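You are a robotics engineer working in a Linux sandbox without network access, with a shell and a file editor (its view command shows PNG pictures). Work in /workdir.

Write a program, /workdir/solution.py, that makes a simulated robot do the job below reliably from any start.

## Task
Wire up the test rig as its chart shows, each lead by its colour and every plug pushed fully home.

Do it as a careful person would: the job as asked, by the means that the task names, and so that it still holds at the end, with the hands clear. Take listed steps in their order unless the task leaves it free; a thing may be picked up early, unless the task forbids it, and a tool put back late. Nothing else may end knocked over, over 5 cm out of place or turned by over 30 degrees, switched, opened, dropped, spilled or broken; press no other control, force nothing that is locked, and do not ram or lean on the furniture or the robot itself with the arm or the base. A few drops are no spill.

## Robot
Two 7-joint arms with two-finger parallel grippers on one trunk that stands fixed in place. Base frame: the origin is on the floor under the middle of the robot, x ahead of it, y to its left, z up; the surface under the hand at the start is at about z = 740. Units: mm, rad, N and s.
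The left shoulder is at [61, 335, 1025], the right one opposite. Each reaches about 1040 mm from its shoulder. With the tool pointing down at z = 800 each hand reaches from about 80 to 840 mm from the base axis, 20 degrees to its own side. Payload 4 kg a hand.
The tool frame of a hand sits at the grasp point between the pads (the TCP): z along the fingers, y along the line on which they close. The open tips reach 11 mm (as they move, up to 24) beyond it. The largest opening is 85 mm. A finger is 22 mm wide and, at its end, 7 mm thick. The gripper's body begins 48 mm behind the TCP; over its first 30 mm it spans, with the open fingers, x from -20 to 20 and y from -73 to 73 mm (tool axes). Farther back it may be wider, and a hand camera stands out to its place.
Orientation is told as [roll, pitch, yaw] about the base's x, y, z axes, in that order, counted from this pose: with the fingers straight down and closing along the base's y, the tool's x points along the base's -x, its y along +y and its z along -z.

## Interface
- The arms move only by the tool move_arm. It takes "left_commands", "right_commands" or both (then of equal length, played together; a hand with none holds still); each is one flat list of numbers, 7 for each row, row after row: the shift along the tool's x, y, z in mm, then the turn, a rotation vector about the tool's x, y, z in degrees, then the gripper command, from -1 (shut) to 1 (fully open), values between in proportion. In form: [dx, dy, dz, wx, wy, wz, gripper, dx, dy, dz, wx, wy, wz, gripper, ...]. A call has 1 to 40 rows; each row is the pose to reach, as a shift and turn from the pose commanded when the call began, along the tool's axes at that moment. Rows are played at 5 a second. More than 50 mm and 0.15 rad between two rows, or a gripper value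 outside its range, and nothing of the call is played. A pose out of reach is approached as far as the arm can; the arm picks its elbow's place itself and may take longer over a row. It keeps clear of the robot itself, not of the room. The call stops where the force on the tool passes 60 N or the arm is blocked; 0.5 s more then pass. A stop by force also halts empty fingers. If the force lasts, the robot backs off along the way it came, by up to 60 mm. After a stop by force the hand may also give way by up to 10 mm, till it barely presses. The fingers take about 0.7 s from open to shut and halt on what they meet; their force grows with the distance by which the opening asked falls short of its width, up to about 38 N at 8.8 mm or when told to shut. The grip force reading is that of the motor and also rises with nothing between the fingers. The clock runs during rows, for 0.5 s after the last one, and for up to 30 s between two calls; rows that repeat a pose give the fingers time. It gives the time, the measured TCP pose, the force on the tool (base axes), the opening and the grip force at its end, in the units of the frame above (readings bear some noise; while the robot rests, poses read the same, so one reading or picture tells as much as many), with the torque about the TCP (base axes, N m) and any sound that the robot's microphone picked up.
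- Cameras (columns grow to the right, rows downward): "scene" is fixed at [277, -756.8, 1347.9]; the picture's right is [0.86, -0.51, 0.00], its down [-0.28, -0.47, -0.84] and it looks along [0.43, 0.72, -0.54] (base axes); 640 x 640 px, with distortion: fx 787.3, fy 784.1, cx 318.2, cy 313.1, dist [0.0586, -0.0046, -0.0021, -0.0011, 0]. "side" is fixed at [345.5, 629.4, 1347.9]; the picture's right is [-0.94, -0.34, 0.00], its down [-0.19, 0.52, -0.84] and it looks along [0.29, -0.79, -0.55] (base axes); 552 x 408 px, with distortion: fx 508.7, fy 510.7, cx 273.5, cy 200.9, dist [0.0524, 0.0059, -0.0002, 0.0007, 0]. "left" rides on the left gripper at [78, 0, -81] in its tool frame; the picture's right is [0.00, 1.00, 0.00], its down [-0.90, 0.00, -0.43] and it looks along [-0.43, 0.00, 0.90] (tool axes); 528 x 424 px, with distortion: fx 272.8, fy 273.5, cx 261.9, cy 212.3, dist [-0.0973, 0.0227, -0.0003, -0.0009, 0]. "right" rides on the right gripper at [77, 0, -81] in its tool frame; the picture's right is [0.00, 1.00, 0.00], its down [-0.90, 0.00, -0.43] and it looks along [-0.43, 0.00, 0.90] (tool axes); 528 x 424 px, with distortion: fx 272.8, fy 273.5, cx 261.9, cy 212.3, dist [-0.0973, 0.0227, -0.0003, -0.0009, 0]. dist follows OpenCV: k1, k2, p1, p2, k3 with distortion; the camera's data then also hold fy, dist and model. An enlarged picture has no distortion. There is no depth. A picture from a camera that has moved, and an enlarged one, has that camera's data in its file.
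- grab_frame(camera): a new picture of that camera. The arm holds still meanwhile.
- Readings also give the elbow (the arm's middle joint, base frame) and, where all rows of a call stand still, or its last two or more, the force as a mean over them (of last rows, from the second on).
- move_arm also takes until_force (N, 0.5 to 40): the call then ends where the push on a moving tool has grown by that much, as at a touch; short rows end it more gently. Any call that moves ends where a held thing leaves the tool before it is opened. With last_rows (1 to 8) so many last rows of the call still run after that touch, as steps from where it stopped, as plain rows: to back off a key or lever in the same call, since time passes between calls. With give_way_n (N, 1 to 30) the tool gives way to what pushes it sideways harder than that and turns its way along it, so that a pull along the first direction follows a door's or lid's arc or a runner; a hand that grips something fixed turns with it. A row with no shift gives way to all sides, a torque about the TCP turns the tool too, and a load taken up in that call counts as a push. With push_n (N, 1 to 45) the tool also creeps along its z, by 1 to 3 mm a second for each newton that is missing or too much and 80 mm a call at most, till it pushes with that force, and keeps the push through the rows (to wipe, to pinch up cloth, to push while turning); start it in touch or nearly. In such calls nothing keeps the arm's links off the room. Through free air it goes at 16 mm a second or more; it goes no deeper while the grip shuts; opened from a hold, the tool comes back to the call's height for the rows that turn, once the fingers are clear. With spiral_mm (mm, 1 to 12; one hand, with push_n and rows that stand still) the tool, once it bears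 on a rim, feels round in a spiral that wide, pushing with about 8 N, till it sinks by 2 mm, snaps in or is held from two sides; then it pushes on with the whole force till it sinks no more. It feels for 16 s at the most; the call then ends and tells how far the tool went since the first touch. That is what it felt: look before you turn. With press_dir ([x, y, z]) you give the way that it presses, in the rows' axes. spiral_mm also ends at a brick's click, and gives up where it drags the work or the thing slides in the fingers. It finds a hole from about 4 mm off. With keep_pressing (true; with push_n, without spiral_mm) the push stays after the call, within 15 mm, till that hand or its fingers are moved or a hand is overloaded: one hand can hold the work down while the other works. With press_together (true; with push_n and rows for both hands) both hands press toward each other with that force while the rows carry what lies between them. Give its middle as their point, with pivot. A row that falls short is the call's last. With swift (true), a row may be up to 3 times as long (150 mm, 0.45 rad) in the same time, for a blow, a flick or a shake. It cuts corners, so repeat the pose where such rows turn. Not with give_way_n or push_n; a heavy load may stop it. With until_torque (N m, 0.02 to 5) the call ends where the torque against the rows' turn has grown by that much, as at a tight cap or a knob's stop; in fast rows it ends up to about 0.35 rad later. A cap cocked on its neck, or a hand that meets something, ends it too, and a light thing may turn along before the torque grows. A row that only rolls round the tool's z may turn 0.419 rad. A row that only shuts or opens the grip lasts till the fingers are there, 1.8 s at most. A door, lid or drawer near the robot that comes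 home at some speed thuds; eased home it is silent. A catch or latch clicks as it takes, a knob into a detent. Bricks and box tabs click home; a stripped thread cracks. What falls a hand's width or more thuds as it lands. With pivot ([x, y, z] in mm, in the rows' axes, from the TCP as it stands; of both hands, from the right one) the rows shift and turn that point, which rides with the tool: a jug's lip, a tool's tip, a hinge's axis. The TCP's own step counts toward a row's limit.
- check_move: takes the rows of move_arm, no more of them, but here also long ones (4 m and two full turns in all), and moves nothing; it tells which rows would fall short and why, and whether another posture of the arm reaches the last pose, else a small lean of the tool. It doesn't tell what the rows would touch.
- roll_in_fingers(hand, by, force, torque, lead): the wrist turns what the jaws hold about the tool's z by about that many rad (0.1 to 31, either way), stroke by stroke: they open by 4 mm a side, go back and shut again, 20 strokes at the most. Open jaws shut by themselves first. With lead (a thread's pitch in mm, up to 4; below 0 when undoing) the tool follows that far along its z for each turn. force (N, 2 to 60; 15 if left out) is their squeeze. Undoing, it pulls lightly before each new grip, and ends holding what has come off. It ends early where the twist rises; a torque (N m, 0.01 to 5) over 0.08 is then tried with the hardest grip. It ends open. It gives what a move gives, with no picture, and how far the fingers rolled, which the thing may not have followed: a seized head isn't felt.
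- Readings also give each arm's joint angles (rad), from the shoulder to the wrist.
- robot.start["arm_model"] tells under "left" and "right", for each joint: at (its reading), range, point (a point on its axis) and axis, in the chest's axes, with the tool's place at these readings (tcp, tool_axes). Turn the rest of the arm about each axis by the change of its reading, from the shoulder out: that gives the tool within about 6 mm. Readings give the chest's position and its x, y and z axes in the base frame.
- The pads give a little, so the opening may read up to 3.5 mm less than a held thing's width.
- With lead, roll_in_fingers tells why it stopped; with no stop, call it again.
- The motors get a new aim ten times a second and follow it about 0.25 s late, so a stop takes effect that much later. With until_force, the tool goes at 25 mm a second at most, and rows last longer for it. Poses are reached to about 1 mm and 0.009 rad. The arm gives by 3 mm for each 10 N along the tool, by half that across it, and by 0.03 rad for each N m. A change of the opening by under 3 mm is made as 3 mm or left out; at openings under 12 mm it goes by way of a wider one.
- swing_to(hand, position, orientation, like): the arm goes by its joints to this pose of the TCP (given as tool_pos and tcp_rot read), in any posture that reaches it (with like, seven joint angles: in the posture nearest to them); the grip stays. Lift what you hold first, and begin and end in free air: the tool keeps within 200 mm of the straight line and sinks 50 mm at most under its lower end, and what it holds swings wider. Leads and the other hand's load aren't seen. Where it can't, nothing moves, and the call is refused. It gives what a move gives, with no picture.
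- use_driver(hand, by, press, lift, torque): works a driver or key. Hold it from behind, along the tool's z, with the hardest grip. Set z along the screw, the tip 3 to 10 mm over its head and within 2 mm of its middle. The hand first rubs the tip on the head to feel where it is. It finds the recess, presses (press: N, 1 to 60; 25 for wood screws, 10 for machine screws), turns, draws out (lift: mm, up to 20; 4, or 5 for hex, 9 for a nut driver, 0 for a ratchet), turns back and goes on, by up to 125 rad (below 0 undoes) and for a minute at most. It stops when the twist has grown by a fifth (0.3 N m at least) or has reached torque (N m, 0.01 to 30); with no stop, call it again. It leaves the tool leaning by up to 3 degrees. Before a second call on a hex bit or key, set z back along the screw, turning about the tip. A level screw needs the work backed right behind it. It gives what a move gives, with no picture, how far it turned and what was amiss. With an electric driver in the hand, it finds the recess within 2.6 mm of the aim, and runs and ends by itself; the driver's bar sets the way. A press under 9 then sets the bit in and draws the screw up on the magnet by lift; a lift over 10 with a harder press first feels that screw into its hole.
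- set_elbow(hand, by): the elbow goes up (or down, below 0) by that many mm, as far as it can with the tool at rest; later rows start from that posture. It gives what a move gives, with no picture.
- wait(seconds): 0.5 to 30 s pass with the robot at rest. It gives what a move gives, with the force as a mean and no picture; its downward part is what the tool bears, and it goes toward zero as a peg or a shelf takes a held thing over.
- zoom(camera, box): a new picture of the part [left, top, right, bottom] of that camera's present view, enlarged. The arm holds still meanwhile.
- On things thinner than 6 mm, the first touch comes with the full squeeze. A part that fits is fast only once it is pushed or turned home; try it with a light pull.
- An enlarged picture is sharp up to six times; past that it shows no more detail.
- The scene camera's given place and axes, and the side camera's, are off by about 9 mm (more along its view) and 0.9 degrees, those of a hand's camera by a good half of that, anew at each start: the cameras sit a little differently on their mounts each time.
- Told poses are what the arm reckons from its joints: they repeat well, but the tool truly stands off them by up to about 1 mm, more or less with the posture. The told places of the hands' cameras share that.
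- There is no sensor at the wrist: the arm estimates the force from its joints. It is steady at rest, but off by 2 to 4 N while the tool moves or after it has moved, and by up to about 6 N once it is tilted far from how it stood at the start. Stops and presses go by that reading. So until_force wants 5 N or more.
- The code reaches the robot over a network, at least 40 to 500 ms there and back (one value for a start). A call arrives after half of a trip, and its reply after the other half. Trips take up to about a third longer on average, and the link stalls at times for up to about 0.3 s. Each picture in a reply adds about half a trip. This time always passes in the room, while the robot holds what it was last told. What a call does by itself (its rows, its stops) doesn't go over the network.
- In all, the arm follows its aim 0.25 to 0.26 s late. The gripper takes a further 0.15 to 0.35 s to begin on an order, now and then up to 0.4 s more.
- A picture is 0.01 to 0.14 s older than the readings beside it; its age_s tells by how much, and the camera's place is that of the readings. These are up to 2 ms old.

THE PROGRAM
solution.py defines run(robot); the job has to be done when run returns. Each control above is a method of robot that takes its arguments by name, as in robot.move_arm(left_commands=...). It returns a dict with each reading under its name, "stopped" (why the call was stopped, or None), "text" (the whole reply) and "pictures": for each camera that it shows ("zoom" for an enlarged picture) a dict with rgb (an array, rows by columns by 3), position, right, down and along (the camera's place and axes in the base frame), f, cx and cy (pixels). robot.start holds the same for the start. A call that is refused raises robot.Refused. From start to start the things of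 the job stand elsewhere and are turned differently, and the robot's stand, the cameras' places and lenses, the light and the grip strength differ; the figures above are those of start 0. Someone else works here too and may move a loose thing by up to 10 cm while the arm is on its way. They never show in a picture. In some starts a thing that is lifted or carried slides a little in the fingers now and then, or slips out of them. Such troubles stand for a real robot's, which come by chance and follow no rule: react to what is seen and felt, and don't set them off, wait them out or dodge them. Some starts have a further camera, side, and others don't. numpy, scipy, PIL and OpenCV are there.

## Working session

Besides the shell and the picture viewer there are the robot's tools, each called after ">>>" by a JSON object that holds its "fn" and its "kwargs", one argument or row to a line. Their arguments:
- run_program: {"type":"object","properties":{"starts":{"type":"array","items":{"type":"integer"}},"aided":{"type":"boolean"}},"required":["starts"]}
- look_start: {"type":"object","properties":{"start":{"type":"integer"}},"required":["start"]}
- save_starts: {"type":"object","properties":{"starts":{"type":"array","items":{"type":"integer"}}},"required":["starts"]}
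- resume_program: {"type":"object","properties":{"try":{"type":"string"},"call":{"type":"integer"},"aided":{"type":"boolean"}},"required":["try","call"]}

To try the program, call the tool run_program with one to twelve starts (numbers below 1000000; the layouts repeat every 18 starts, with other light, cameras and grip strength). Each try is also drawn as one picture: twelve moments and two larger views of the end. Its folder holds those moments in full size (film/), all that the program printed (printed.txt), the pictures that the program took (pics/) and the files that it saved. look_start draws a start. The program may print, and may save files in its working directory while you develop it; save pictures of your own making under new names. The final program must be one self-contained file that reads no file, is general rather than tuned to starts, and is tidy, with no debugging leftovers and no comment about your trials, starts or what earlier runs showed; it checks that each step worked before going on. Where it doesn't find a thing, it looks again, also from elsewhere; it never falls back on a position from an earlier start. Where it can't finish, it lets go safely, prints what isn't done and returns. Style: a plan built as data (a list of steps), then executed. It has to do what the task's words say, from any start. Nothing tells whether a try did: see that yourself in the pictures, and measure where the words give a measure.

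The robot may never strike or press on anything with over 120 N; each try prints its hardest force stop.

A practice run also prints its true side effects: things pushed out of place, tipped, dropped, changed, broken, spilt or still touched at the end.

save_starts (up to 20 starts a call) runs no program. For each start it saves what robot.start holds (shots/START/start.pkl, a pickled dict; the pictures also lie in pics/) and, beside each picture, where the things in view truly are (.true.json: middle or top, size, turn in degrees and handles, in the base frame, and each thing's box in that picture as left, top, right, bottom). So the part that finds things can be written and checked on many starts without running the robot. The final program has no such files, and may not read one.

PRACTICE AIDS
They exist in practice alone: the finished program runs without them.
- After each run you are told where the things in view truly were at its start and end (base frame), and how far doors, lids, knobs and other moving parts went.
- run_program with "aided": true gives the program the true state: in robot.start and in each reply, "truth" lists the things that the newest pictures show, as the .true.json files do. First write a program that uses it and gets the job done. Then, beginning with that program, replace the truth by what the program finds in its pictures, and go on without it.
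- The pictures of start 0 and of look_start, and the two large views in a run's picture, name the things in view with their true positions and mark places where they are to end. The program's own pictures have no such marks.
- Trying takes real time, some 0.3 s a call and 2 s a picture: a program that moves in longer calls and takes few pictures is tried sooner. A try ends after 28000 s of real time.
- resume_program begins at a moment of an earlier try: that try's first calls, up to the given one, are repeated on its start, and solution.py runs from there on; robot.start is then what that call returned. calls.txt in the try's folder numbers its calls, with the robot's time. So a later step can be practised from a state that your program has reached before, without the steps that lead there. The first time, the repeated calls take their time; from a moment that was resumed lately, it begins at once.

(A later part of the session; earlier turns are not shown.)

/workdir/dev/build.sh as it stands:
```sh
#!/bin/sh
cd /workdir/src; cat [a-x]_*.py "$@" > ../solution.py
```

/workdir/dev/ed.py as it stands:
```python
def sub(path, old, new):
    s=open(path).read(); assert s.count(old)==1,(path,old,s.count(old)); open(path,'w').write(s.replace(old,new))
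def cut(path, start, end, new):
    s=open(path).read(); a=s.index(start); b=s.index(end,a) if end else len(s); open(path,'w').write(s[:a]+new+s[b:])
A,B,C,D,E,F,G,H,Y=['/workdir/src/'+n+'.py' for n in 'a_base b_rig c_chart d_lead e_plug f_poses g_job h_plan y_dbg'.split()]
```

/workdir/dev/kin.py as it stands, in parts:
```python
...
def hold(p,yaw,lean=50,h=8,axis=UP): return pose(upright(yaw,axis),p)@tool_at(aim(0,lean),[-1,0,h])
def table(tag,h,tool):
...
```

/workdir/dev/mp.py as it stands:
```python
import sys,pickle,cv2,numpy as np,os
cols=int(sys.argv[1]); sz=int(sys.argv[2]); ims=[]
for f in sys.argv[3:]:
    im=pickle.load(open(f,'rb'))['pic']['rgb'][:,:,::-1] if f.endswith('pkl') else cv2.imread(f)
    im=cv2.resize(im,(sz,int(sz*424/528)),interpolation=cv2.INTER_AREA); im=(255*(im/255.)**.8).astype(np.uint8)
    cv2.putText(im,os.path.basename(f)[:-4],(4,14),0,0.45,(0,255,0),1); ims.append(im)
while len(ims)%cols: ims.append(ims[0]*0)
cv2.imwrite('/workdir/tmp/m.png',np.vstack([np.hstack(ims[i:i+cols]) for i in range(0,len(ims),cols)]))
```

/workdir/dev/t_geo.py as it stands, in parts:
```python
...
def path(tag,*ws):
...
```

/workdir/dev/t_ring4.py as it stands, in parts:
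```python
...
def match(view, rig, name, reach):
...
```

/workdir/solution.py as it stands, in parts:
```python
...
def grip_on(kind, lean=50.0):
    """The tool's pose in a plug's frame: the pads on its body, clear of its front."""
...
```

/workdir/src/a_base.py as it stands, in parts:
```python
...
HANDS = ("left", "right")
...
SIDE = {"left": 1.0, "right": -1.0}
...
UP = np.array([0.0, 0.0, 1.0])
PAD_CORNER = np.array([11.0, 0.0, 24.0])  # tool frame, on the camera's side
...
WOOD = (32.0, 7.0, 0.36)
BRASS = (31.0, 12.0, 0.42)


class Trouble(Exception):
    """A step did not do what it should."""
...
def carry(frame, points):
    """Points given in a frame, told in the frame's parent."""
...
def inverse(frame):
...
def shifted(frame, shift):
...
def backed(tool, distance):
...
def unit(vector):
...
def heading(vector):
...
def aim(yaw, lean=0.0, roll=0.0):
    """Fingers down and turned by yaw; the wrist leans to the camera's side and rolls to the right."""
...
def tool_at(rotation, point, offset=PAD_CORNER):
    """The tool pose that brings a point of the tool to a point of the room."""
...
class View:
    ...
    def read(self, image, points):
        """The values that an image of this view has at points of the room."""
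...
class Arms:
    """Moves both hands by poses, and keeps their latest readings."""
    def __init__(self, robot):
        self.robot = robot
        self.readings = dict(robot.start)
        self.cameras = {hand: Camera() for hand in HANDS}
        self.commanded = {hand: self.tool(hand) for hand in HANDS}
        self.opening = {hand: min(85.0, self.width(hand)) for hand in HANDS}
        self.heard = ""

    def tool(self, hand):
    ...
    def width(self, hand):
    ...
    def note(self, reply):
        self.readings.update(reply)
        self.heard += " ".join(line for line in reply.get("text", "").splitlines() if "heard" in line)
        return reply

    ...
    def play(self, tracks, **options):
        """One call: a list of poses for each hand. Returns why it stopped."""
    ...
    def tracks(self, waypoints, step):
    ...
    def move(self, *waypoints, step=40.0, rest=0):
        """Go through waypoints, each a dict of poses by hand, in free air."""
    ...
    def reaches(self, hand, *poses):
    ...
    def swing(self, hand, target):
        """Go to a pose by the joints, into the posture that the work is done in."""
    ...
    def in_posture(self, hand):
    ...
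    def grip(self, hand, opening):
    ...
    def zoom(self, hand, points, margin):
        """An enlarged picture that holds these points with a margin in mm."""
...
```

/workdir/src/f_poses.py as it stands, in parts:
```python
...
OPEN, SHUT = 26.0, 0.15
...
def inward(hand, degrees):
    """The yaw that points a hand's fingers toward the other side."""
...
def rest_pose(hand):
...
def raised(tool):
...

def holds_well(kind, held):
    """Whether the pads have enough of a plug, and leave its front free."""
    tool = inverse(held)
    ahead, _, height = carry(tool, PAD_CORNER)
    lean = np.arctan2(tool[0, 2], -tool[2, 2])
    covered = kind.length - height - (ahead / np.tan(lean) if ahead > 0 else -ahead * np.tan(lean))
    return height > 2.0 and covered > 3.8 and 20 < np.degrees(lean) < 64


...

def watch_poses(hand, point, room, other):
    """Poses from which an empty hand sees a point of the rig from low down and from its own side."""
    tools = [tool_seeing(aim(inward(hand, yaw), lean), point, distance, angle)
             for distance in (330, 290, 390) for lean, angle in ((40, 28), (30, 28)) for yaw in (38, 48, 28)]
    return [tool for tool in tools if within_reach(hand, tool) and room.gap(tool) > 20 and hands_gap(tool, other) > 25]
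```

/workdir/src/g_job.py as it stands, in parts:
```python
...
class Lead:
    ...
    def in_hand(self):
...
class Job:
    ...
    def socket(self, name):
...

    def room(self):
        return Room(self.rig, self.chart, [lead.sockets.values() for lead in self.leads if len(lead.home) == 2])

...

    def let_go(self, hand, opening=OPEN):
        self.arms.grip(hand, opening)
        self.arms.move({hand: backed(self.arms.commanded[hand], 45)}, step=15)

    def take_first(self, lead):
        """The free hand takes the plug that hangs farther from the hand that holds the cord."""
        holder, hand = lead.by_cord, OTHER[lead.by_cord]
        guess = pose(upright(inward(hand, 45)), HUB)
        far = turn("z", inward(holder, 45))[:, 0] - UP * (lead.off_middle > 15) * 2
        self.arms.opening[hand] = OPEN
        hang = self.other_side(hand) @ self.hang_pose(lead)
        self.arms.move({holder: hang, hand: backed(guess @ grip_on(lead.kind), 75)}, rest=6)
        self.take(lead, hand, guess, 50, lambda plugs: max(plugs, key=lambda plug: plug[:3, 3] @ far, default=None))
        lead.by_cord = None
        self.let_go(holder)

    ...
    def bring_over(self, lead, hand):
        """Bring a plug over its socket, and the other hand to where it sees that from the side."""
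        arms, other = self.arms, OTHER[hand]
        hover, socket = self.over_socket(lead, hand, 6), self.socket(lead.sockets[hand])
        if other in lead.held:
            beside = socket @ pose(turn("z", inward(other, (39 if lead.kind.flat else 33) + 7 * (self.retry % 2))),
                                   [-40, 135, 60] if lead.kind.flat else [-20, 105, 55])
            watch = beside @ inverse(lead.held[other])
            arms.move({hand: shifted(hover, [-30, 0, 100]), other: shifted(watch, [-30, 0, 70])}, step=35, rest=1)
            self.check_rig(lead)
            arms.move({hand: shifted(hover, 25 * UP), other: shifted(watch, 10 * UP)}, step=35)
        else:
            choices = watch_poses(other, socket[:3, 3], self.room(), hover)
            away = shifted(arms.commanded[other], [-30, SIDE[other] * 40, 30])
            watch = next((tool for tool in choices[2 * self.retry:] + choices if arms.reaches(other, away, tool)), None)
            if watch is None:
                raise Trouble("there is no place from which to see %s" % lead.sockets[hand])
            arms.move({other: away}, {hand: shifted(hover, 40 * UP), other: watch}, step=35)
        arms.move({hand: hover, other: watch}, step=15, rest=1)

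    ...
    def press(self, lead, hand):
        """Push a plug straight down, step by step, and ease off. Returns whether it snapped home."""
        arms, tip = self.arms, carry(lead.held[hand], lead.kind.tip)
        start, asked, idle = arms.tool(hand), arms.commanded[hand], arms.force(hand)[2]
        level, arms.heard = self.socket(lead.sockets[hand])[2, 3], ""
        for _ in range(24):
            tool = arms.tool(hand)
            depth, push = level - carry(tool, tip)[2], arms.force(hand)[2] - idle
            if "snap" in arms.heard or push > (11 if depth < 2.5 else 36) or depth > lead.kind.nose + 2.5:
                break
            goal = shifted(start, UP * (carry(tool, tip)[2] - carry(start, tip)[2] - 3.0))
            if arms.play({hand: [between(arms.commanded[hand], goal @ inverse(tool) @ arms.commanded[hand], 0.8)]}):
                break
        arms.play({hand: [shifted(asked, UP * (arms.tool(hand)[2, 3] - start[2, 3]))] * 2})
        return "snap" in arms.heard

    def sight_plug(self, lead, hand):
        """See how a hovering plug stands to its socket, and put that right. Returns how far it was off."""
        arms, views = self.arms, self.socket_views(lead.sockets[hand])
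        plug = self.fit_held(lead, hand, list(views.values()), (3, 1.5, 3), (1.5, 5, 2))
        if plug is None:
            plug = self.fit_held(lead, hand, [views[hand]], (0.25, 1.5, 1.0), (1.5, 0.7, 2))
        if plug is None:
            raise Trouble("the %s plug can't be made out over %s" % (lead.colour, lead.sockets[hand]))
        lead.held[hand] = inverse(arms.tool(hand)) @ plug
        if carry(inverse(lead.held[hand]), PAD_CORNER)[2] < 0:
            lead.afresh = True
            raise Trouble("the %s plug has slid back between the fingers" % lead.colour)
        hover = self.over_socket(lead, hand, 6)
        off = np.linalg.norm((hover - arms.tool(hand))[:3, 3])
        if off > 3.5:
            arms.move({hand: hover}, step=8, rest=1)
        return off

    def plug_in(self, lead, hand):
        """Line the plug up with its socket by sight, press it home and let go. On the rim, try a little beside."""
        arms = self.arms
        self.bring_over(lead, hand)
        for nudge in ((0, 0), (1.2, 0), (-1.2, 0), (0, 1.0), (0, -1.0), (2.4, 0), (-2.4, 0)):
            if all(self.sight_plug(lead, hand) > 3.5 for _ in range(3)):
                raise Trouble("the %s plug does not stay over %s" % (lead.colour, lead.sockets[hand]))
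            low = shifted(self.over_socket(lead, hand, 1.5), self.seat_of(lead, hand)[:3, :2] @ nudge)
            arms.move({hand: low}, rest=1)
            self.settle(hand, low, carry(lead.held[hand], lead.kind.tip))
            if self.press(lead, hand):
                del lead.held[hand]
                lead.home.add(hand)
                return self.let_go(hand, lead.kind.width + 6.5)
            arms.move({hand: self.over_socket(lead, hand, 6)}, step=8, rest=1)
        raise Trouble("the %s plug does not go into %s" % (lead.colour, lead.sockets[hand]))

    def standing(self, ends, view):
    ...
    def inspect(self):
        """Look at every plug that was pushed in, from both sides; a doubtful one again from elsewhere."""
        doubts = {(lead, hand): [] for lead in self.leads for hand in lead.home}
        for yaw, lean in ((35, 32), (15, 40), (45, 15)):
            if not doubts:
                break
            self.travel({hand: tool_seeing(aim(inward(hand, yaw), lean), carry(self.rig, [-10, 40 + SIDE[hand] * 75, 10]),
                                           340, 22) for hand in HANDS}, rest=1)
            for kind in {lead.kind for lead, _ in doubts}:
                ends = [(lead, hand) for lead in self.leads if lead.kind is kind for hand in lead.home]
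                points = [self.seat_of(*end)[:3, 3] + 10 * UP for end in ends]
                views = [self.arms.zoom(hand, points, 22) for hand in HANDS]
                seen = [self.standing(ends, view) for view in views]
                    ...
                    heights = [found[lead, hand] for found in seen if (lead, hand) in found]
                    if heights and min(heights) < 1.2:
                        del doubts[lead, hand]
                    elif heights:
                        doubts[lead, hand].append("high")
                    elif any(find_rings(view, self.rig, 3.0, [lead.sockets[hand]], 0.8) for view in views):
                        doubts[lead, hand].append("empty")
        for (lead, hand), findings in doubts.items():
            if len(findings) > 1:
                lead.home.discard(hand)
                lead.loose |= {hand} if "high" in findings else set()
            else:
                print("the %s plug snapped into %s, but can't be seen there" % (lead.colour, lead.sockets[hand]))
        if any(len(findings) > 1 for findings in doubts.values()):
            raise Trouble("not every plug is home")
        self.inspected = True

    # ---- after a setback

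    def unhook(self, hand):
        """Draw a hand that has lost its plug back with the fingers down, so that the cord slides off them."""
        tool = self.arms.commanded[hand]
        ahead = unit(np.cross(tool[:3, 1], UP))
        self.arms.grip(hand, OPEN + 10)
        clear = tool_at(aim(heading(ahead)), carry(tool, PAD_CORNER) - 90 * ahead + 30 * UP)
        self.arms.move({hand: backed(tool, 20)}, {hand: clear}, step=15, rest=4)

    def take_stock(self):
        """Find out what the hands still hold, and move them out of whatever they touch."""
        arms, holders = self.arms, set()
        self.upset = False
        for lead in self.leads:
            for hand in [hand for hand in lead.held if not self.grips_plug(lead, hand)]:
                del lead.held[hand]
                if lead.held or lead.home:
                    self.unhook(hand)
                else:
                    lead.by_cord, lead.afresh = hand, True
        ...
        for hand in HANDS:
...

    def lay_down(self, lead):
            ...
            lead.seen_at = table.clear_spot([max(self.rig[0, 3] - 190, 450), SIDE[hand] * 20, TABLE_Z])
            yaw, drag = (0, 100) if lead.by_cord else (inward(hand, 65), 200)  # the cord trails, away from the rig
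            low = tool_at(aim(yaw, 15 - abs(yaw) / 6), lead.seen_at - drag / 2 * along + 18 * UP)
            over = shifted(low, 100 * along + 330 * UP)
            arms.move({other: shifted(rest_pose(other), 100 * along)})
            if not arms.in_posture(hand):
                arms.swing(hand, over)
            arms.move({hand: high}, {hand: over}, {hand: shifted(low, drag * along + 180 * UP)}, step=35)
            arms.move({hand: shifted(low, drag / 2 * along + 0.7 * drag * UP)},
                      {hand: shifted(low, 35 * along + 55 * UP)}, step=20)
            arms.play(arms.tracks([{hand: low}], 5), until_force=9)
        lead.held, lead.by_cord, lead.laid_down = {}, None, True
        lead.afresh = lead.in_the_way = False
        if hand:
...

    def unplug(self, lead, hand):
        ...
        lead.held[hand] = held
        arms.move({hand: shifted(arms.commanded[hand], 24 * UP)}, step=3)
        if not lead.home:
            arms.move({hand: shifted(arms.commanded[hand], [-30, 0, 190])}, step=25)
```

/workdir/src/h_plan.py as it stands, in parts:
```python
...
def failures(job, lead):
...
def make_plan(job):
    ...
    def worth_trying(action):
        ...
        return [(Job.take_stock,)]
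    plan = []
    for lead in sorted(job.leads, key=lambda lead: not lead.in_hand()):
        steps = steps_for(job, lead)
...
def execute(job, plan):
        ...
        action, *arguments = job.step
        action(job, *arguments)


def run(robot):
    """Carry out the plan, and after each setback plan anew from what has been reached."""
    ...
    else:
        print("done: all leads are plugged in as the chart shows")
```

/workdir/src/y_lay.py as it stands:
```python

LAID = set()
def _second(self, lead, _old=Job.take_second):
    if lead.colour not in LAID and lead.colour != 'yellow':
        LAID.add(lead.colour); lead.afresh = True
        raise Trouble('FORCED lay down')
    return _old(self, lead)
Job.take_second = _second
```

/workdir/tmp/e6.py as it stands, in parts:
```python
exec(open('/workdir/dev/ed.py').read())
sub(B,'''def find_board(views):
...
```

```bash
cd /workdir; awk '$2>862 && $2<880' runs/034_start1200/calls.txt; awk '$2>654 && $2<664' runs/034_start1069/calls.txt; awk '$2>858 && $2<868' runs/031_start1130/calls.txt
cat > src/z_peek2.py <<'EOF'

def shots(robot, arms, point):
    for cam in ("scene", "side"):
        try:
            p = robot.grab_frame(camera=cam)["pictures"][cam]
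            d = point - np.array(p["position"])
            u = p["cx"] + p["f"] * (d @ p["right"]) / (d @ p["along"]); v = p["cy"] + p["f"] * (d @ p["down"]) / (d @ p["along"])
            H, W = p["rgb"].shape[:2]
            u = np.clip(u, 70, W - 70); v = np.clip(v, 70, H - 70)
            robot.zoom(camera=cam, box=[int(u - 70), int(v - 70), int(u + 70), int(v + 70)])
        except Exception as e:
            print(e)
    for hand in HANDS:
        arms.zoom(hand, point, 80)

def run(robot):
    arms = Arms(robot)
    for hand in HANDS:
        print(hand, arms.tool(hand).round(2), arms.width(hand))
    point = carry(arms.tool("left"), PAD_CORNER)
    shots(robot, arms, point)
    arms.move({"left": backed(arms.commanded["left"], 45)}, step=15)
    shots(robot, arms, point)
    arms.move({"left": shifted(arms.commanded["left"], 40 * UP)}, step=15)
    shots(robot, arms, point)
    print(arms.heard)
EOF
sh dev/build.sh z_peek2.py
```

```text
677 862.3 s move_arm
678 863.2 s move_arm
679 864.2 s move_arm
680 865.1 s move_arm
681 866.0 s move_arm
682 867.2 s move_arm
683 869.7 s move_arm
684 871.1 s move_arm
685 875.3 s move_arm
686 875.6 s zoom
687 876.0 s check_move
688 878.9 s move_arm
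689 879.1 s zoom
548 654.2 s move_arm
549 654.9 s move_arm
550 655.9 s move_arm
551 657.4 s move_arm
552 658.6 s move_arm
553 661.8 s move_arm
554 661.8 s zoom
555 662.0 s check_move
661 858.9 s move_arm
662 859.8 s move_arm
663 860.9 s move_arm
664 863.3 s move_arm
665 864.6 s move_arm
666 864.8 s check_move
667 867.7 s move_arm
```

>>> {"fn": "resume_program", "kwargs": {
  "try": "034_start1069",
  "call": 551
}}

```text
start 1069: the program ran to its end; ended at 661 s after 20 calls; force stops 0; side effects: rig purple lead is still touched; picture: runs/035_start1069/film.png
truly, at the start (base frame, mm): blue lead middle [752.0, -362.0, 743.0]; blue plug middle [753.0, -284.0, 745.0], turned -16.0 degrees; blue plug middle [793.0, -296.0, 745.0], turned -16.0 degrees; yellow lead middle [492.0, -306.0, 743.0]; yellow plug middle [471.0, -231.0, 745.0], turned 0.0 degrees; yellow plug middle [513.0, -231.0, 745.0], turned 1.0 degrees; orange lead middle [492.0, -378.0, 745.0]; orange plug middle [451.0, -310.0, 745.0], turned 16.0 degrees; orange plug middle [494.0, -301.0, 745.0], turned 13.0 degrees; green lead middle [639.0, 254.0, 742.0]; green plug middle [635.0, 180.0, 743.0], turned 14.0 degrees; green plug middle [675.0, 190.0, 743.0], turned 14.0 degrees; purple lead middle [410.0, 143.0, 742.0]; purple plug middle [429.0, 71.0, 743.0], turned 31.0 degrees; purple plug middle [465.0, 93.0, 743.0], turned 31.0 degrees
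truly, at the end (base frame, mm): blue lead middle [631.0, -134.0, 878.0]; blue plug middle [643.0, -95.0, 793.0], turned -4.0 degrees; blue plug middle [643.0, -184.0, 824.0], turned -51.0 degrees; yellow lead middle [617.0, -132.0, 880.0]; yellow plug middle [615.0, -184.0, 824.0], turned 3.0 degrees; yellow plug middle [615.0, -95.0, 793.0], turned 53.0 degrees; orange lead middle [575.0, -133.0, 879.0]; orange plug middle [587.0, -95.0, 794.0], turned -25.0 degrees; orange plug middle [587.0, -184.0, 824.0], turned -50.0 degrees; green lead middle [639.0, 254.0, 742.0]; green plug middle [635.0, 180.0, 743.0], turned 14.0 degrees; green plug middle [675.0, 190.0, 743.0], turned 14.0 degrees; purple lead middle [563.0, 1.0, 847.0]; purple plug middle [593.0, -41.0, 794.0], turned 90.0 degrees; purple plug middle [580.0, 26.0, 778.0], turned 89.0 degrees; wiring chart middle [824.0, -22.0, 873.0], turned -96.0 degrees
left [[-6.100e-01 -3.000e-02  7.900e-01  5.663e+02]
 [ 0.000e+00  1.000e+00  3.000e-02  2.450e+01]
 [-7.900e-01  2.000e-02 -6.100e-01  8.020e+02]
 [ 0.000e+00  0.000e+00  0.000e+00  1.000e+00]] 18.0
right [[-5.800e-01 -7.400e-01  3.300e-01  4.658e+02]
 [-6.400e-01  6.700e-01  3.700e-01 -1.030e+02]
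 [-5.000e-01  0.000e+00 -8.700e-01  9.176e+02]
 [ 0.000e+00  0.000e+00  0.000e+00  1.000e+00]] 17.5
```

```bash
cd /workdir; ls runs/035_start1069/pics | grep png; cat runs/035_start1069/printed.txt | tail -5; python3 dev/mp.py 4 450 $(ls runs/035_start1069/pics/*zoom*.png)
```

```text
601_scene.png
602_zoom.png
603_side.png
604_zoom.png
605_zoom.png
606_zoom.png
608_scene.png
609_zoom.png
610_side.png
611_zoom.png
612_zoom.png
613_zoom.png
615_scene.png
616_zoom.png
617_side.png
618_zoom.png
619_zoom.png
620_zoom.png
right [[-5.800e-01 -7.400e-01  3.300e-01  4.658e+02]
 [-6.400e-01  6.700e-01  3.700e-01 -1.030e+02]
 [-5.000e-01  0.000e+00 -8.700e-01  9.176e+02]
 [ 0.000e+00  0.000e+00  0.000e+00  1.000e+00]] 17.5
```

View /workdir/tmp/m.png

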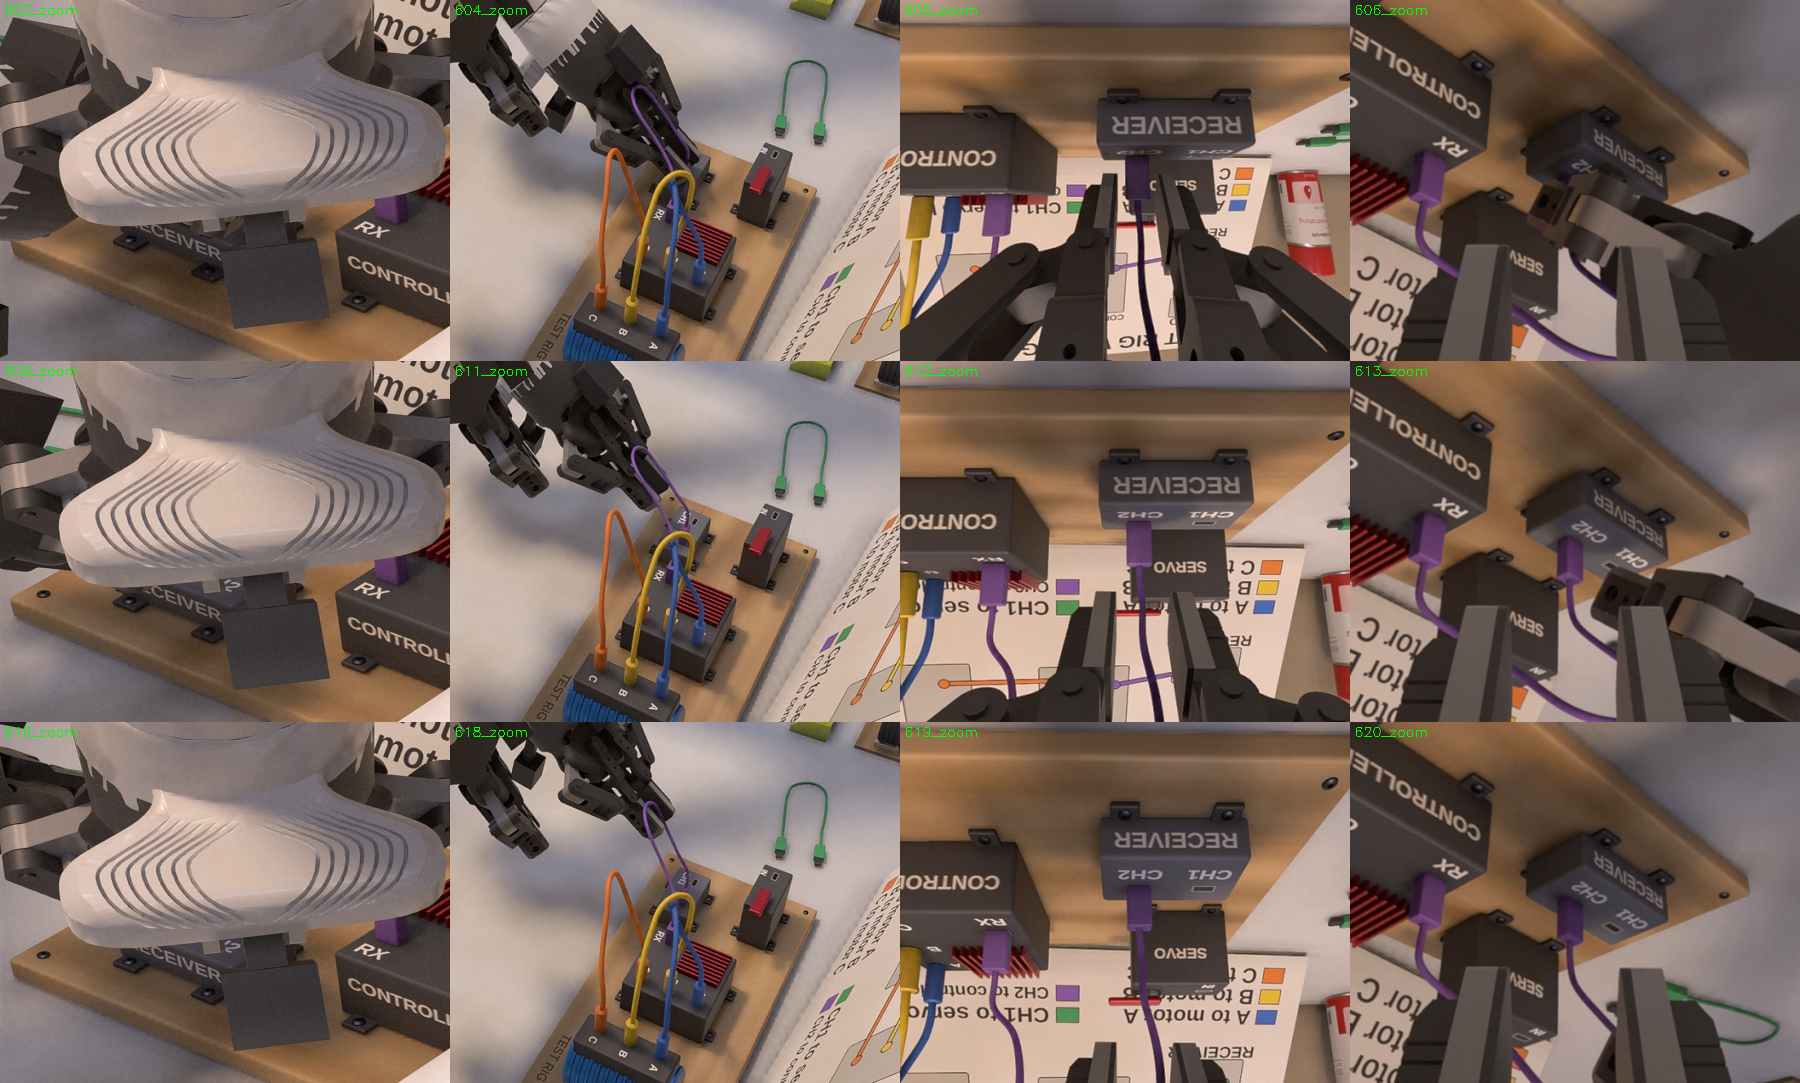

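```bash
cd /workdir; grep -n "^\[\|setback\|heard: pop\|standing\|can't be seen\|done" runs/034_start1200/log.txt | sed -n '/c74[0-9]/,$p' | cut -c1-150 | tail -130
```

```text
(no output)
```

```bash
cd /workdir; grep -n "^\[\|setback\|heard: pop\|standing\|can't be seen\|done" runs/034_start1200/log.txt | cut -c1-130 | awk -F: '$1>440' | grep -v "take_stock\|measure_plugs" | head -120
```

```text
442:[782 s c572 p131] unplug purple ['right'] w 25.9 18.1
444:      ! c580 ['heard: pop']
446:[800 s c581 p131] take_second purple [] w 25.9 11.1
464:[833 s c601 p139] plug_in purple ['right'] w 11.1 10.8
474:[853 s c618 p142] plug_in purple ['left'] w 11.1 18.1
484:[871 s c633 p144] pick_up green [] w 18.1 18.1
485:      ! c634 ['heard: pop']
491:[891 s c643 p146] take_first green [] w 1.6 24.0
499:setback: FORCED lay down
502:[906 s c652 p148] lay_down green [] w 26.5 10.8
505:[925 s c660 p149] pick_up green [] w 26.5 25.9
511:[945 s c670 p151] take_first green [] w 23.2 1.1
520:[963 s c680 p153] take_second green [] w 10.8 26.5
536:[989 s c696 p161] plug_in green ['right'] w 11.1 11.1
550:[1018 s c720 p166] plug_in green ['left'] w 11.1 18.1
561:[1041 s c739 p168] inspect  [] w 18.1 18.1
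562:    standing left ['pr 1.2', 'gl 0.0', 'gr -0.8']
563:    standing right ['pr 2.0', 'gl -0.3', 'gr 0.0']
565:    standing left ['bl -0.2', 'br 0.1', 'yl 0.3', 'yr -0.0', 'ol 0.0', 'or -0.3']
566:    standing right ['bl -0.8', 'br -0.8', 'yl 0.1', 'yr -0.1', 'ol 0.3', 'or 0.5']
567:    standing left ['pr 0.7', 'gl 0.0', 'gr -0.9']
568:    standing right ['pr 1.3', 'gl -0.1', 'gr 0.0']
572:    standing left ['pr 1.0', 'gl -0.1', 'gr 0.0']
573:    standing right ['pr 1.3', 'gr -1.3']
575:setback: not every plug is home
578:[1056 s c751 p176] unplug purple ['right'] w 18.1 18.1
580:      ! c755 ['heard: pop']
582:[1068 s c756 p176] take_second purple [] w 18.1 11.1
599:[1092 s c774 p185] plug_in purple ['right'] w 11.1 11.1
609:[1114 s c792 p188] plug_in purple ['left'] w 11.1 18.1
619:[1129 s c805 p190] inspect  [] w 18.1 18.1
620:      ! c806 ['heard: pop']
621:    standing left ['pr 0.9', 'gl 0.0', 'gr -0.9']
622:    standing right ['pr 1.0', 'gl -0.5', 'gr 0.0']
624:    standing left ['bl 0.0', 'br -0.0', 'yl 0.3', 'yr -0.1', 'ol 0.1', 'or -0.3']
625:    standing right ['bl -0.7', 'br -0.8', 'yl 0.1', 'yr -0.1', 'ol 0.3', 'or 0.5']
626:    standing left ['pr 0.2', 'gl 0.0', 'gr -1.0']
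627:    standing right ['pr 0.0', 'gl 4.5', 'gr -1.0']
632:    standing left ['pr 0.8', 'gl 0.0', 'gr -0.0']
633:    standing right ['pr 0.8', 'gr -0.8']
635:setback: not every plug is home
638:[1146 s c818 p198] unplug purple ['right'] w 18.1 18.1
640:      ! c826 ['heard: pop']
642:[1164 s c827 p198] take_second purple [] w 18.1 11.1
659:[1188 s c845 p207] plug_in purple ['right'] w 11.1 11.1
669:[1212 s c865 p210] plug_in purple ['left'] w 10.8 18.1
679:[1233 s c883 p212] inspect  [] w 18.1 18.1
680:      ! c884 ['heard: pop']
681:    standing left ['pr 1.5', 'gl 0.0', 'gr -1.2']
682:    standing right ['pr 2.6', 'gl -0.5', 'gr 0.0']
684:    standing left ['bl -0.4', 'br 0.1', 'yl 0.3', 'yr -0.0', 'ol 0.0', 'or -0.3']
685:    standing right ['bl -1.0', 'br -0.9', 'yl 0.1', 'yr -0.1', 'ol 0.3', 'or 0.4']
686:    standing left ['pr 1.2', 'gl 0.0', 'gr -1.0']
687:    standing right ['pr 2.3', 'gl -0.1', 'gr 0.0']
691:    standing left ['pr 1.2', 'gl -0.2', 'gr 0.0']
692:    standing right ['pr 1.8', 'gr -1.8']
694:setback: not every plug is home
697:[1248 s c895 p220] unplug purple ['right'] w 18.1 18.1
699:      ! c899 ['heard: pop']
701:[1260 s c900 p220] take_second purple [] w 18.1 10.8
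714:[1279 s c914 p227] plug_in purple ['right'] w 11.1 10.8
724:[1304 s c934 p230] plug_in purple ['left'] w 10.8 18.1
734:[1325 s c952 p232] inspect  [] w 18.1 18.1
735:      ! c953 ['heard: pop']
736:    standing left ['pr 0.9', 'gl 0.0', 'gr -0.7']
737:    standing right ['pr 1.9', 'gl -0.5', 'gr 0.0']
739:    standing left ['bl 0.0', 'br -0.0', 'yl 0.3', 'yr -0.0', 'ol 0.0', 'or -0.3']
740:    standing right ['bl -0.9', 'br -0.9', 'yl 0.1', 'yr -0.1', 'ol 0.3', 'or 0.5']
741:    standing left ['pr 0.5', 'gl 0.0', 'gr -1.0']
742:    standing right ['pr 1.6', 'gl -0.1', 'gr 0.0']
746:    standing left ['gl -0.2', 'gr 0.2']
747:    standing right ['pr 1.3', 'gr -1.3']
749:setback: not every plug is home
752:[1340 s c964 p240] unplug purple ['right'] w 18.1 18.1
754:      ! c968 ['heard: pop']
756:[1353 s c969 p240] take_second purple [] w 18.1 10.8
770:setback: the fingers did not get the purple plug
773:[1379 s c985 p245] take_second purple [] w 25.9 10.8
796:[1432 s c1014 p257] plug_in purple ['right'] w 11.1 10.8
806:[1451 s c1030 p260] plug_in purple ['left'] w 11.1 18.1
816:setback: the purple plug does not stay over receiver CH2
819:[1464 s c1042 p266] plug_in purple ['left'] w 11.1 18.1
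827:setback: the left hand fell short of its aim
830:[1475 s c1052 p270] plug_in purple ['left'] w 11.1 18.1
832:setback: the left hand fell short of its aim
835:[1481 s c1056 p270] lay_down purple [] w 11.1 18.1
838:[1484 s c1058 p270] unplug purple ['right'] w 25.9 18.1
841:      ! c1066 ['heard: pop']
843:[1503 s c1067 p270] take_second purple [] w 25.9 11.1
858:[1541 s c1085 p277] plug_in purple ['right'] w 11.1 10.8
868:[1561 s c1102 p280] plug_in purple ['left'] w 11.1 18.1
878:[1577 s c1116 p282] stand_clear  [] w 18.1 18.1
879:      ! c1117 ['heard: pop']
881:done: all leads are plugged in as the chart shows
```

```bash
cd /workdir; python3 - <<'EOF'
import re,glob,numpy as np
rows=[]
for f in sorted(glob.glob('runs/0[23]*/log.txt')):
    L=open(f).read().splitlines(); step=''
    for i,l in enumerate(L):
        m=re.match(r'\[\d+ s c\d+ p\d+\] (\w+) (\w*)',l)
        if m: step=m.group(1); col=m.group(2)
        m=re.search(r'held (\w+) corner \[(.*?)\] lean ([\d.]+)',l)
        if m: rows.append((f,step,col,m.group(1),[float(x) for x in m.group(2).split()],float(m.group(3))))
for st in ('measure_plugs','plug_in'):
    a=np.array([r[5] for r in rows if r[1]==st]); print(st,len(a),np.percentile(a,[0,1,5,50,95,99,100]))
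print([(r[0][5:-8],r[2],r[3],r[5]) for r in rows if r[1]=='measure_plugs' and r[5]>59])
print([(r[0][5:-8],r[2],r[3],r[5]) for r in rows if r[1]=='plug_in' and r[5]>61])
EOF
grep -n "MOVE\|setback\|^\[" runs/034_start1111/log.txt | cut -c1-260 | sed -n 1,60p | grep -B2 -A3 MOVE | head -40
```

```text
measure_plugs 261 [24.2  36.08 43.6  52.5  58.8  63.76 71.6 ]
plug_in 287 [27.9   37.532 43.89  51.8   70.8   76.27  82.9  ]
[('022_start3', 'yellow', 'right', 60.7), ('022_start3', 'purple', 'left', 62.8), ('022_start5', 'green', 'left', 62.5), ('022_start8', 'green', 'left', 62.3), ('022_start9', 'purple', 'left', 71.6), ('033_start1200', 'purple', 'left', 65.2), ('034_start1090', 'purple', 'left', 60.5), ('034_start1090', 'green', 'left', 62.3), ('034_start1111', 'green', 'right', 70.7), ('034_start1130', 'purple', 'left', 60.4), ('034_start1200', 'purple', 'left', 62.7), ('034_start1200', 'purple', 'left', 60.5)]
[('022_start5', 'green', 'left', 62.2), ('033_start1130', 'purple', 'left', 61.5), ('033_start1130', 'purple', 'left', 65.0), ('033_start1130', 'purple', 'left', 69.4), ('033_start1200', 'purple', 'left', 63.4), ('034_start1200', 'purple', 'left', 65.2), ('034_start1200', 'purple', 'left', 71.8), ('034_start1200', 'purple', 'left', 77.4), ('034_start1200', 'purple', 'left', 63.9), ('034_start1200', 'purple', 'left', 71.7), ('034_start1200', 'purple', 'left', 76.2), ('034_start1200', 'purple', 'left', 76.0), ('034_start1200', 'purple', 'left', 71.4), ('034_start1200', 'purple', 'left', 74.1), ('034_start1200', 'purple', 'left', 74.0), ('034_start1200', 'purple', 'left', 73.9), ('034_start1200', 'purple', 'left', 73.8), ('034_start1200', 'purple', 'left', 73.7), ('034_start1200', 'purple', 'left', 73.8), ('034_start1200', 'purple', 'left', 73.8), ('034_start1200',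 'purple', 'left', 62.0), ('034_start1200', 'purple', 'left', 68.9), ('034_start1200', 'purple', 'left', 76.7), ('034_start1200', 'purple', 'left', 82.9)]
147:[321 s c235 p57] take_stock  [] w 10.5 26.4
149:[321 s c235 p57] lay_down orange [] w 10.5 26.4
151:    MOVE the left hand fell short of its aim lay_down 1698 [('left', array([  -9.4, -107.4, -151.8]), 671, array([ 0.2,  1.1, -2. ,  0.9,  1.5,  2. ,  3.1]))]
152:setback: the left hand fell short of its aim
153:[329 s c240 p58] take_stock  [] w 10.5 26.4
155:[329 s c240 p58] lay_down orange [] w 10.5 26.4
157:    MOVE the left hand fell short of its aim lay_down 1698 [('left', array([  -8.6, -108.6, -157.8]), 671, array([ 0.2,  1.1, -2. ,  0.9,  1.5,  2. ,  3.1]))]
158:setback: the left hand fell short of its aim
159:[335 s c245 p59] take_stock  [] w 10.5 26.4
161:[335 s c245 p59] lay_down orange [] w 10.5 26.4
163:    MOVE the left hand fell short of its aim lay_down 1698 [('left', array([  -6. , -108.2, -164.7]), 672, array([ 0.2,  1.1, -2. ,  0.8,  1.5,  2.1,  3.1]))]
164:setback: the left hand fell short of its aim
165:[342 s c250 p60] take_stock  [] w 10.5 26.4
167:[342 s c250 p60] lay_down orange [] w 10.5 26.4
171:    MOVE the left hand fell short of its aim let_go 1427 [('left', array([-2.1,  4.5, 37.8]), 693, array([ 0.2,  1. , -2. ,  0.8,  1.5,  2.1,  3.1]))]
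172:setback: the left hand fell short of its aim
173:[345 s c253 p60] take_stock  [] w 26.0 26.4
175:[345 s c253 p60] pick_up orange [] w 26.0 26.4
--
239:[475 s c348 p81] take_stock  [] w 25.7 10.8
241:[475 s c348 p81] lay_down purple [] w 25.7 10.8
243:    MOVE the right hand fell short of its aim lay_down 1698 [('right', array([  -1.9,  103.5, -150.8]), 680, array([ 0.3,  1.1, -2. ,  0.8,  1.5,  2. ,  3.1]))]
244:setback: the right hand fell short of its aim
245:[483 s c353 p82] take_stock  [] w 25.7 10.8
247:[483 s c353 p82] lay_down purple [] w 25.7 10.8
249:    MOVE the right hand fell short of its aim lay_down 1698 [('right', array([   2.2,   77.9, -156.8]), 666, array([ 0.3,  1.1, -2. ,  0.8,  1.5,  2.1,  3.1]))]
250:setback: the right hand fell short of its aim
251:[489 s c358 p83] take_stock  [] w 25.7 10.8
253:[489 s c358 p83] lay_down purple [] w 25.7 10.8
255:    MOVE the right hand fell short of its aim lay_down 1698 [('right', array([   4.9,   74.9, -163.8]), 665, array([ 0.3,  1. , -2. ,  0.8,  1.5,  2.1,  3.1]))]
256:setback: the right hand fell short of its aim
```

```bash
cd /workdir; python3 - <<'EOF'
exec(open('/workdir/dev/ed.py').read())
# sounds
sub(A,'''        self.heard = ""
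''','''        self.heard = set()
''')
sub(A,'''        self.heard += " ".join(line for line in reply.get("text", "").splitlines() if "heard" in line)
''','''        sounds = " ".join(line for line in reply.get("text", "").splitlines() if "heard" in line)
        self.heard |= {sound for sound in (SNAP, POP) if sound in sounds}
''')
sub(A,'''BRASS = (31.0, 12.0, 0.42)
''','''BRASS = (31.0, 12.0, 0.42)

SNAP, POP = "snap", "pop"  # the sounds of a plug that goes home and of one that comes out
''')
sub(G,'''        level, arms.heard = self.socket(lead.sockets[hand])[2, 3], ""
''','''        level = self.socket(lead.sockets[hand])[2, 3]
        arms.heard.discard(SNAP)
''')
sub(G,'''            if "snap" in arms.heard or push''','''            if SNAP in arms.heard or push''')
sub(G,'''        return "snap" in arms.heard
''','''        return SNAP in arms.heard
''')
# withdrawing
sub(G,'''    def take_first(self, lead):''','''    def withdraw(self, hand, opening):
        """Let go, then draw the hand away and point its fingers down, so that no cord stays hooked on them."""
        tool = self.arms.commanded[hand]
        ahead = unit(np.cross(tool[:3, 1], UP))
        self.arms.grip(hand, opening)
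        clear = tool_at(aim(heading(ahead), 15), carry(tool, PAD_CORNER) - 115 * ahead + 30 * UP)
        self.arms.move({hand: backed(tool, 45)}, {hand: clear}, step=15, rest=2)

    def take_first(self, lead):''')
cut(G,'''    def unhook(self, hand):''','''    def take_stock(self):''','')
sub(G,'''                    self.unhook(hand)
''','''                    self.withdraw(hand, OPEN + 10)
''')
sub(G,'''                lead.home.add(hand)
                return self.let_go(hand, lead.kind.width + 6.5)
''','''                lead.home.add(hand)
                self.inspected = False
                self.withdraw(hand, lead.kind.width + 6.5)
                return arms.move({hand: arms.commanded[hand] if lead.held else raised(arms.commanded[hand])})
''')
sub(G,'''    def let_go(self, hand, opening=OPEN):
        self.arms.grip(hand, opening)
''','''    def let_go(self, hand):
        self.arms.grip(hand, OPEN)
''')
EOF
grep -n "let_go" src/*.py
```

```text
src/g_job.py:270:            self.let_go(hand)
src/g_job.py:274:    def let_go(self, hand):
src/g_job.py:296:        self.let_go(holder)
src/g_job.py:348:                self.let_go(hand)
src/g_job.py:526:                self.let_go(hand)
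src/g_job.py:536:            self.let_go(hand)
src/g_job.py:557:            self.let_go(hand)
```

```bash
cd /workdir; python3 - <<'EOF'
exec(open('/workdir/dev/ed.py').read())
sub(G,'''        self.arms.move({hand: backed(tool, 45)}, {hand: clear}, step=15, rest=2)
''','''        self.arms.move({hand: backed(tool, 45)}, {hand: clear}, step=15, rest=2)
        self.arms.move({hand: raised(clear)})
''')
sub(G,'''                self.withdraw(hand, lead.kind.width + 6.5)
                return arms.move({hand: arms.commanded[hand] if lead.held else raised(arms.commanded[hand])})
''','''                return self.withdraw(hand, lead.kind.width + 6.5)
''')
sub(G,'''            away = shifted(arms.commanded[other], [-30, SIDE[other] * 40, 30])
            watch = next((tool for tool in choices[2 * self.retry:] + choices if arms.reaches(other, away, tool)), None)
''','''            watch = next((tool for tool in choices[2 * self.retry:] + choices if arms.reaches(other, tool)), None)
''')
sub(G,'''            arms.move({other: away}, {hand: shifted(hover, 40 * UP), other: watch}, step=35)
''','''            arms.move({hand: shifted(hover, 40 * UP), other: watch}, step=35)
''')
# lean limit while hovering
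sub(F,'''def holds_well(kind, held):
    """Whether the pads have enough of a plug, and leave its front free."""
    tool = inverse(held)
    ahead, _, height = carry(tool, PAD_CORNER)
    lean = np.arctan2(tool[0, 2], -tool[2, 2])
    covered = kind.length - height - (ahead / np.tan(lean) if ahead > 0 else -ahead * np.tan(lean))
    return height > 2.0 and covered > 3.8 and 20 < np.degrees(lean) < 64
''','''def lean_on(held):
    """The angle between the fingers and the plug that they hold."""
    return np.degrees(np.arctan2(held[2, 0], -held[2, 2]))


def holds_well(kind, held):
    """Whether the pads have enough of a plug, and leave its front free."""
    ahead, _, height = carry(inverse(held), PAD_CORNER)
    slope = np.tan(np.radians(lean_on(held)))
    covered = kind.length - height - (ahead / slope if ahead > 0 else -ahead * slope)
    return height > 2.0 and covered > 3.8 and 20 < lean_on(held) < 62
''')
sub(G,'''        if carry(inverse(lead.held[hand]), PAD_CORNER)[2] < 0:
            lead.afresh = True
            raise Trouble("the %s plug has slid back between the fingers" % lead.colour)
''','''        if carry(inverse(lead.held[hand]), PAD_CORNER)[2] < 0 or lean_on(lead.held[hand]) > 67:
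            lead.afresh = True
            raise Trouble("the %s plug has given way between the fingers" % lead.colour)
''')
# inspection
sub(G,'''        doubts = {(lead, hand): [] for lead in self.leads for hand in lead.home}
''','''        doubts = {(lead, hand): [] for lead in self.leads for hand in lead.home}
        popped = POP in self.arms.heard
''')
sub(G,'''            if len(findings) > 1:
                lead.home.discard(hand)
                lead.loose |= {hand} if "high" in findings else set()
            else:
                print("the %s plug snapped into %s, but can't be seen there" % (lead.colour, lead.sockets[hand]))
        if any(len(findings) > 1 for findings in doubts.values()):
            raise Trouble("not every plug is home")
        self.inspected = True
''','''            if len(findings) > 1 or popped:
                print("setback: the %s plug is not home in %s" % (lead.colour, lead.sockets[hand]))
                self.failures[Job.inspect, lead] += 2
                lead.home.discard(hand)
                lead.loose |= {hand} if "high" in findings else set()
            else:
                print("the %s plug snapped into %s, but can't be seen there" % (lead.colour, lead.sockets[hand]))
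        self.arms.heard.discard(POP)
        self.inspected = True
''')
sub(G,'''        arms.move({hand: shifted(arms.commanded[hand], 24 * UP)}, step=3)
''','''        arms.move({hand: shifted(arms.commanded[hand], 24 * UP)}, step=3)
        arms.heard.discard(POP)
''')
# laying down within reach
cut(G,'''            yaw, drag = (0, 100) if lead.by_cord''','''        lead.held, lead.by_cord, lead.laid_down''','''            arms.move({other: shifted(rest_pose(other), 100 * along)})
            ways = [laying_poses(hand, lead.seen_at, yaw) for yaw in ((0,) if lead.by_cord else (65, 45, 25, 0))]
            if not arms.in_posture(hand):
                arms.swing(hand, ways[-1][0])
            over, *slope, low = next((way for way in ways[self.retry:] if arms.reaches(hand, high, *way)), ways[-1])
            arms.move({hand: high}, {hand: over}, step=35)
            arms.move(*[{hand: tool} for tool in slope], step=22)
            arms.play(arms.tracks([{hand: low}], 5), until_force=9)
''')
sub(F,'''def watch_poses(''','''def laying_poses(hand, spot, yaw):
    """A way down to a spot on the table. The more the hand is turned, the farther it trails the cord behind it."""
    along, drag = np.array([0, -SIDE[hand], 0]), 100 + 1.5 * yaw
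    low = tool_at(aim(inward(hand, yaw), 15 - yaw / 6), spot - drag / 2 * along + 18 * UP)
    return [shifted(low, aside * along + height * UP)
            for aside, height in ((100, 330), (drag, 180), (drag / 2, 0.7 * drag), (35, 55), (0, 0))]


def watch_poses(''')
# plan
sub(H,'''    plan = []
    for lead in sorted(''','''    if job.needs_a_look() and worth_trying(Job.inspect):
        return [(Job.inspect,)]
    plan = []
    for lead in sorted(''')
sub(H,'''        action(job, *arguments)
''','''        action(job, *arguments)
        if job.needs_a_look():
            break
''')
sub(G,'''    def room(self):''','''    def needs_a_look(self):
        """Whether a plug was heard to come out, and the hands are free to see which."""
        return POP in self.arms.heard and self.surveyed and not any(lead.in_hand() for lead in self.leads)

    def room(self):''')
sub(H,'''    else:
        print("done: all leads''','''    elif not job.inspected:
        print("not done: all plugs snapped in, but they could not be looked over")
    else:
        print("done: all leads''')
EOF
sed -n '/def lay_down/,/def unplug/p' src/g_job.py; cat src/h_plan.py | sed -n 28,85p
```

```text
    def lay_down(self, lead):
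        """Put down what the hands hold of a lead: on a bare part of the table, unless one end is plugged in."""
        arms = self.arms
        for hand in list(lead.held)[0 if lead.home else 1:]:
            del lead.held[hand]
            self.let_go(hand)
        hand = lead.by_cord or next(iter(lead.held), None)
        if hand and self.retry < PATIENCE:
            other, along = OTHER[hand], np.array([0, -SIDE[hand], 0])
            high = shifted(arms.commanded[hand], UP * max(0, 1130 - arms.commanded[hand][2, 3]))
            self.travel({other: overview_pose(other, (0, 30, 0))}, rest=1)
            table = TableMap([arms.look(other)], self.rig, self.chart, (520, 0), (160, 330))
            lead.seen_at = table.clear_spot([max(self.rig[0, 3] - 190, 450), SIDE[hand] * 20, TABLE_Z])
            arms.move({other: shifted(rest_pose(other), 100 * along)})
            ways = [laying_poses(hand, lead.seen_at, yaw) for yaw in ((0,) if lead.by_cord else (65, 45, 25, 0))]
            if not arms.in_posture(hand):
                arms.swing(hand, ways[-1][0])
            over, *slope, low = next((way for way in ways[self.retry:] if arms.reaches(hand, high, *way)), ways[-1])
            arms.move({hand: high}, {hand: over}, step=35)
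            arms.move(*[{hand: tool} for tool in slope], step=22)
            arms.play(arms.tracks([{hand: low}], 5), until_force=9)
        lead.held, lead.by_cord, lead.laid_down = {}, None, True
        lead.afresh = lead.in_the_way = False
        if hand:
            self.let_go(hand)

    def unplug(self, lead, hand):


def make_plan(job):
    """All steps that are left, as far as they can be told now."""
    def worth_trying(action):
        return [(action,)] if job.failures[action,] <= PATIENCE else []

    if job.upset and job.failures[Job.take_stock,] < GIVE_UP:
        return [(Job.take_stock,)]
    if job.needs_a_look() and worth_trying(Job.inspect):
        return [(Job.inspect,)]
    plan = []
    for lead in sorted(job.leads, key=lambda lead: not lead.in_hand()):
        steps = steps_for(job, lead)
        if (Job.lay_down, lead) in steps:
            return steps
        plan += steps
    if not job.surveyed:
        plan = worth_trying(Job.survey_rig)
    elif not job.leads:
        plan = worth_trying(Job.read_wiring)
    elif plan or not job.inspected:
        plan += worth_trying(Job.inspect)
    return plan or ([] if job.clear else worth_trying(Job.stand_clear))


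def execute(job, plan):
    for job.step in plan:
        action, *arguments = job.step
        action(job, *arguments)
        if job.needs_a_look():
            break


def run(robot):
    """Carry out the plan, and after each setback plan anew from what has been reached."""
    job = Job(robot)
    while plan := make_plan(job):
        try:
            execute(job, plan)
        except (Trouble, robot.Refused, ValueError, IndexError, cv2.error) as trouble:
            print("setback:", trouble)
            job.failures[job.step] += 1
            job.upset = True
            if len(job.step) > 1 and job.retry % PATIENCE == 0:
                job.step[1].afresh = job.step[1].in_hand()
    missing = ["%s lead at %s" % (lead.colour, lead.sockets[hand])
               for lead in job.leads for hand in HANDS if hand not in lead.home]
    if missing or not job.leads:
        print("not done:", ", ".join(missing) or "the rig and its chart were not made out")
    elif not job.inspected:
        print("not done: all plugs snapped in, but they could not be looked over")
    else:
        print("done: all leads are plugged in as the chart shows")
```

```bash
cd /workdir; python3 - <<'EOF'
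exec(open('/workdir/dev/ed.py').read())
sub(G,'''            del lead.held[hand]
            self.let_go(hand)
        hand = lead.by_cord or''','''            del lead.held[hand]
            self.withdraw(hand, OPEN)
        hand = lead.by_cord or''')
sub(G,'''        self.arms.heard.discard(POP)
        self.inspected = True
''','''        self.arms.heard.discard(POP)
        self.inspected, self.clear = True, False
''')
EOF
sh dev/build.sh y_dbg.py y_lay.py; python3 -m pyflakes solution.py 2>/dev/null | head; python3 -c "
import sys; sys.path.insert(0,'.')
import solution as s, numpy as np
for k in (s.FLAT,s.ROUND):
  for l in (30,50,61,63): 
    h=s.inverse(s.grip_on(k,l)); print(l, s.lean_on(h), s.holds_well(k,h))
"
```

```text
30 29.999999999999996 True
50 50.00000000000001 True
61 61.0 True
63 63.0 False
30 29.999999999999996 True
50 50.00000000000001 True
61 61.0 True
63 63.0 False
```

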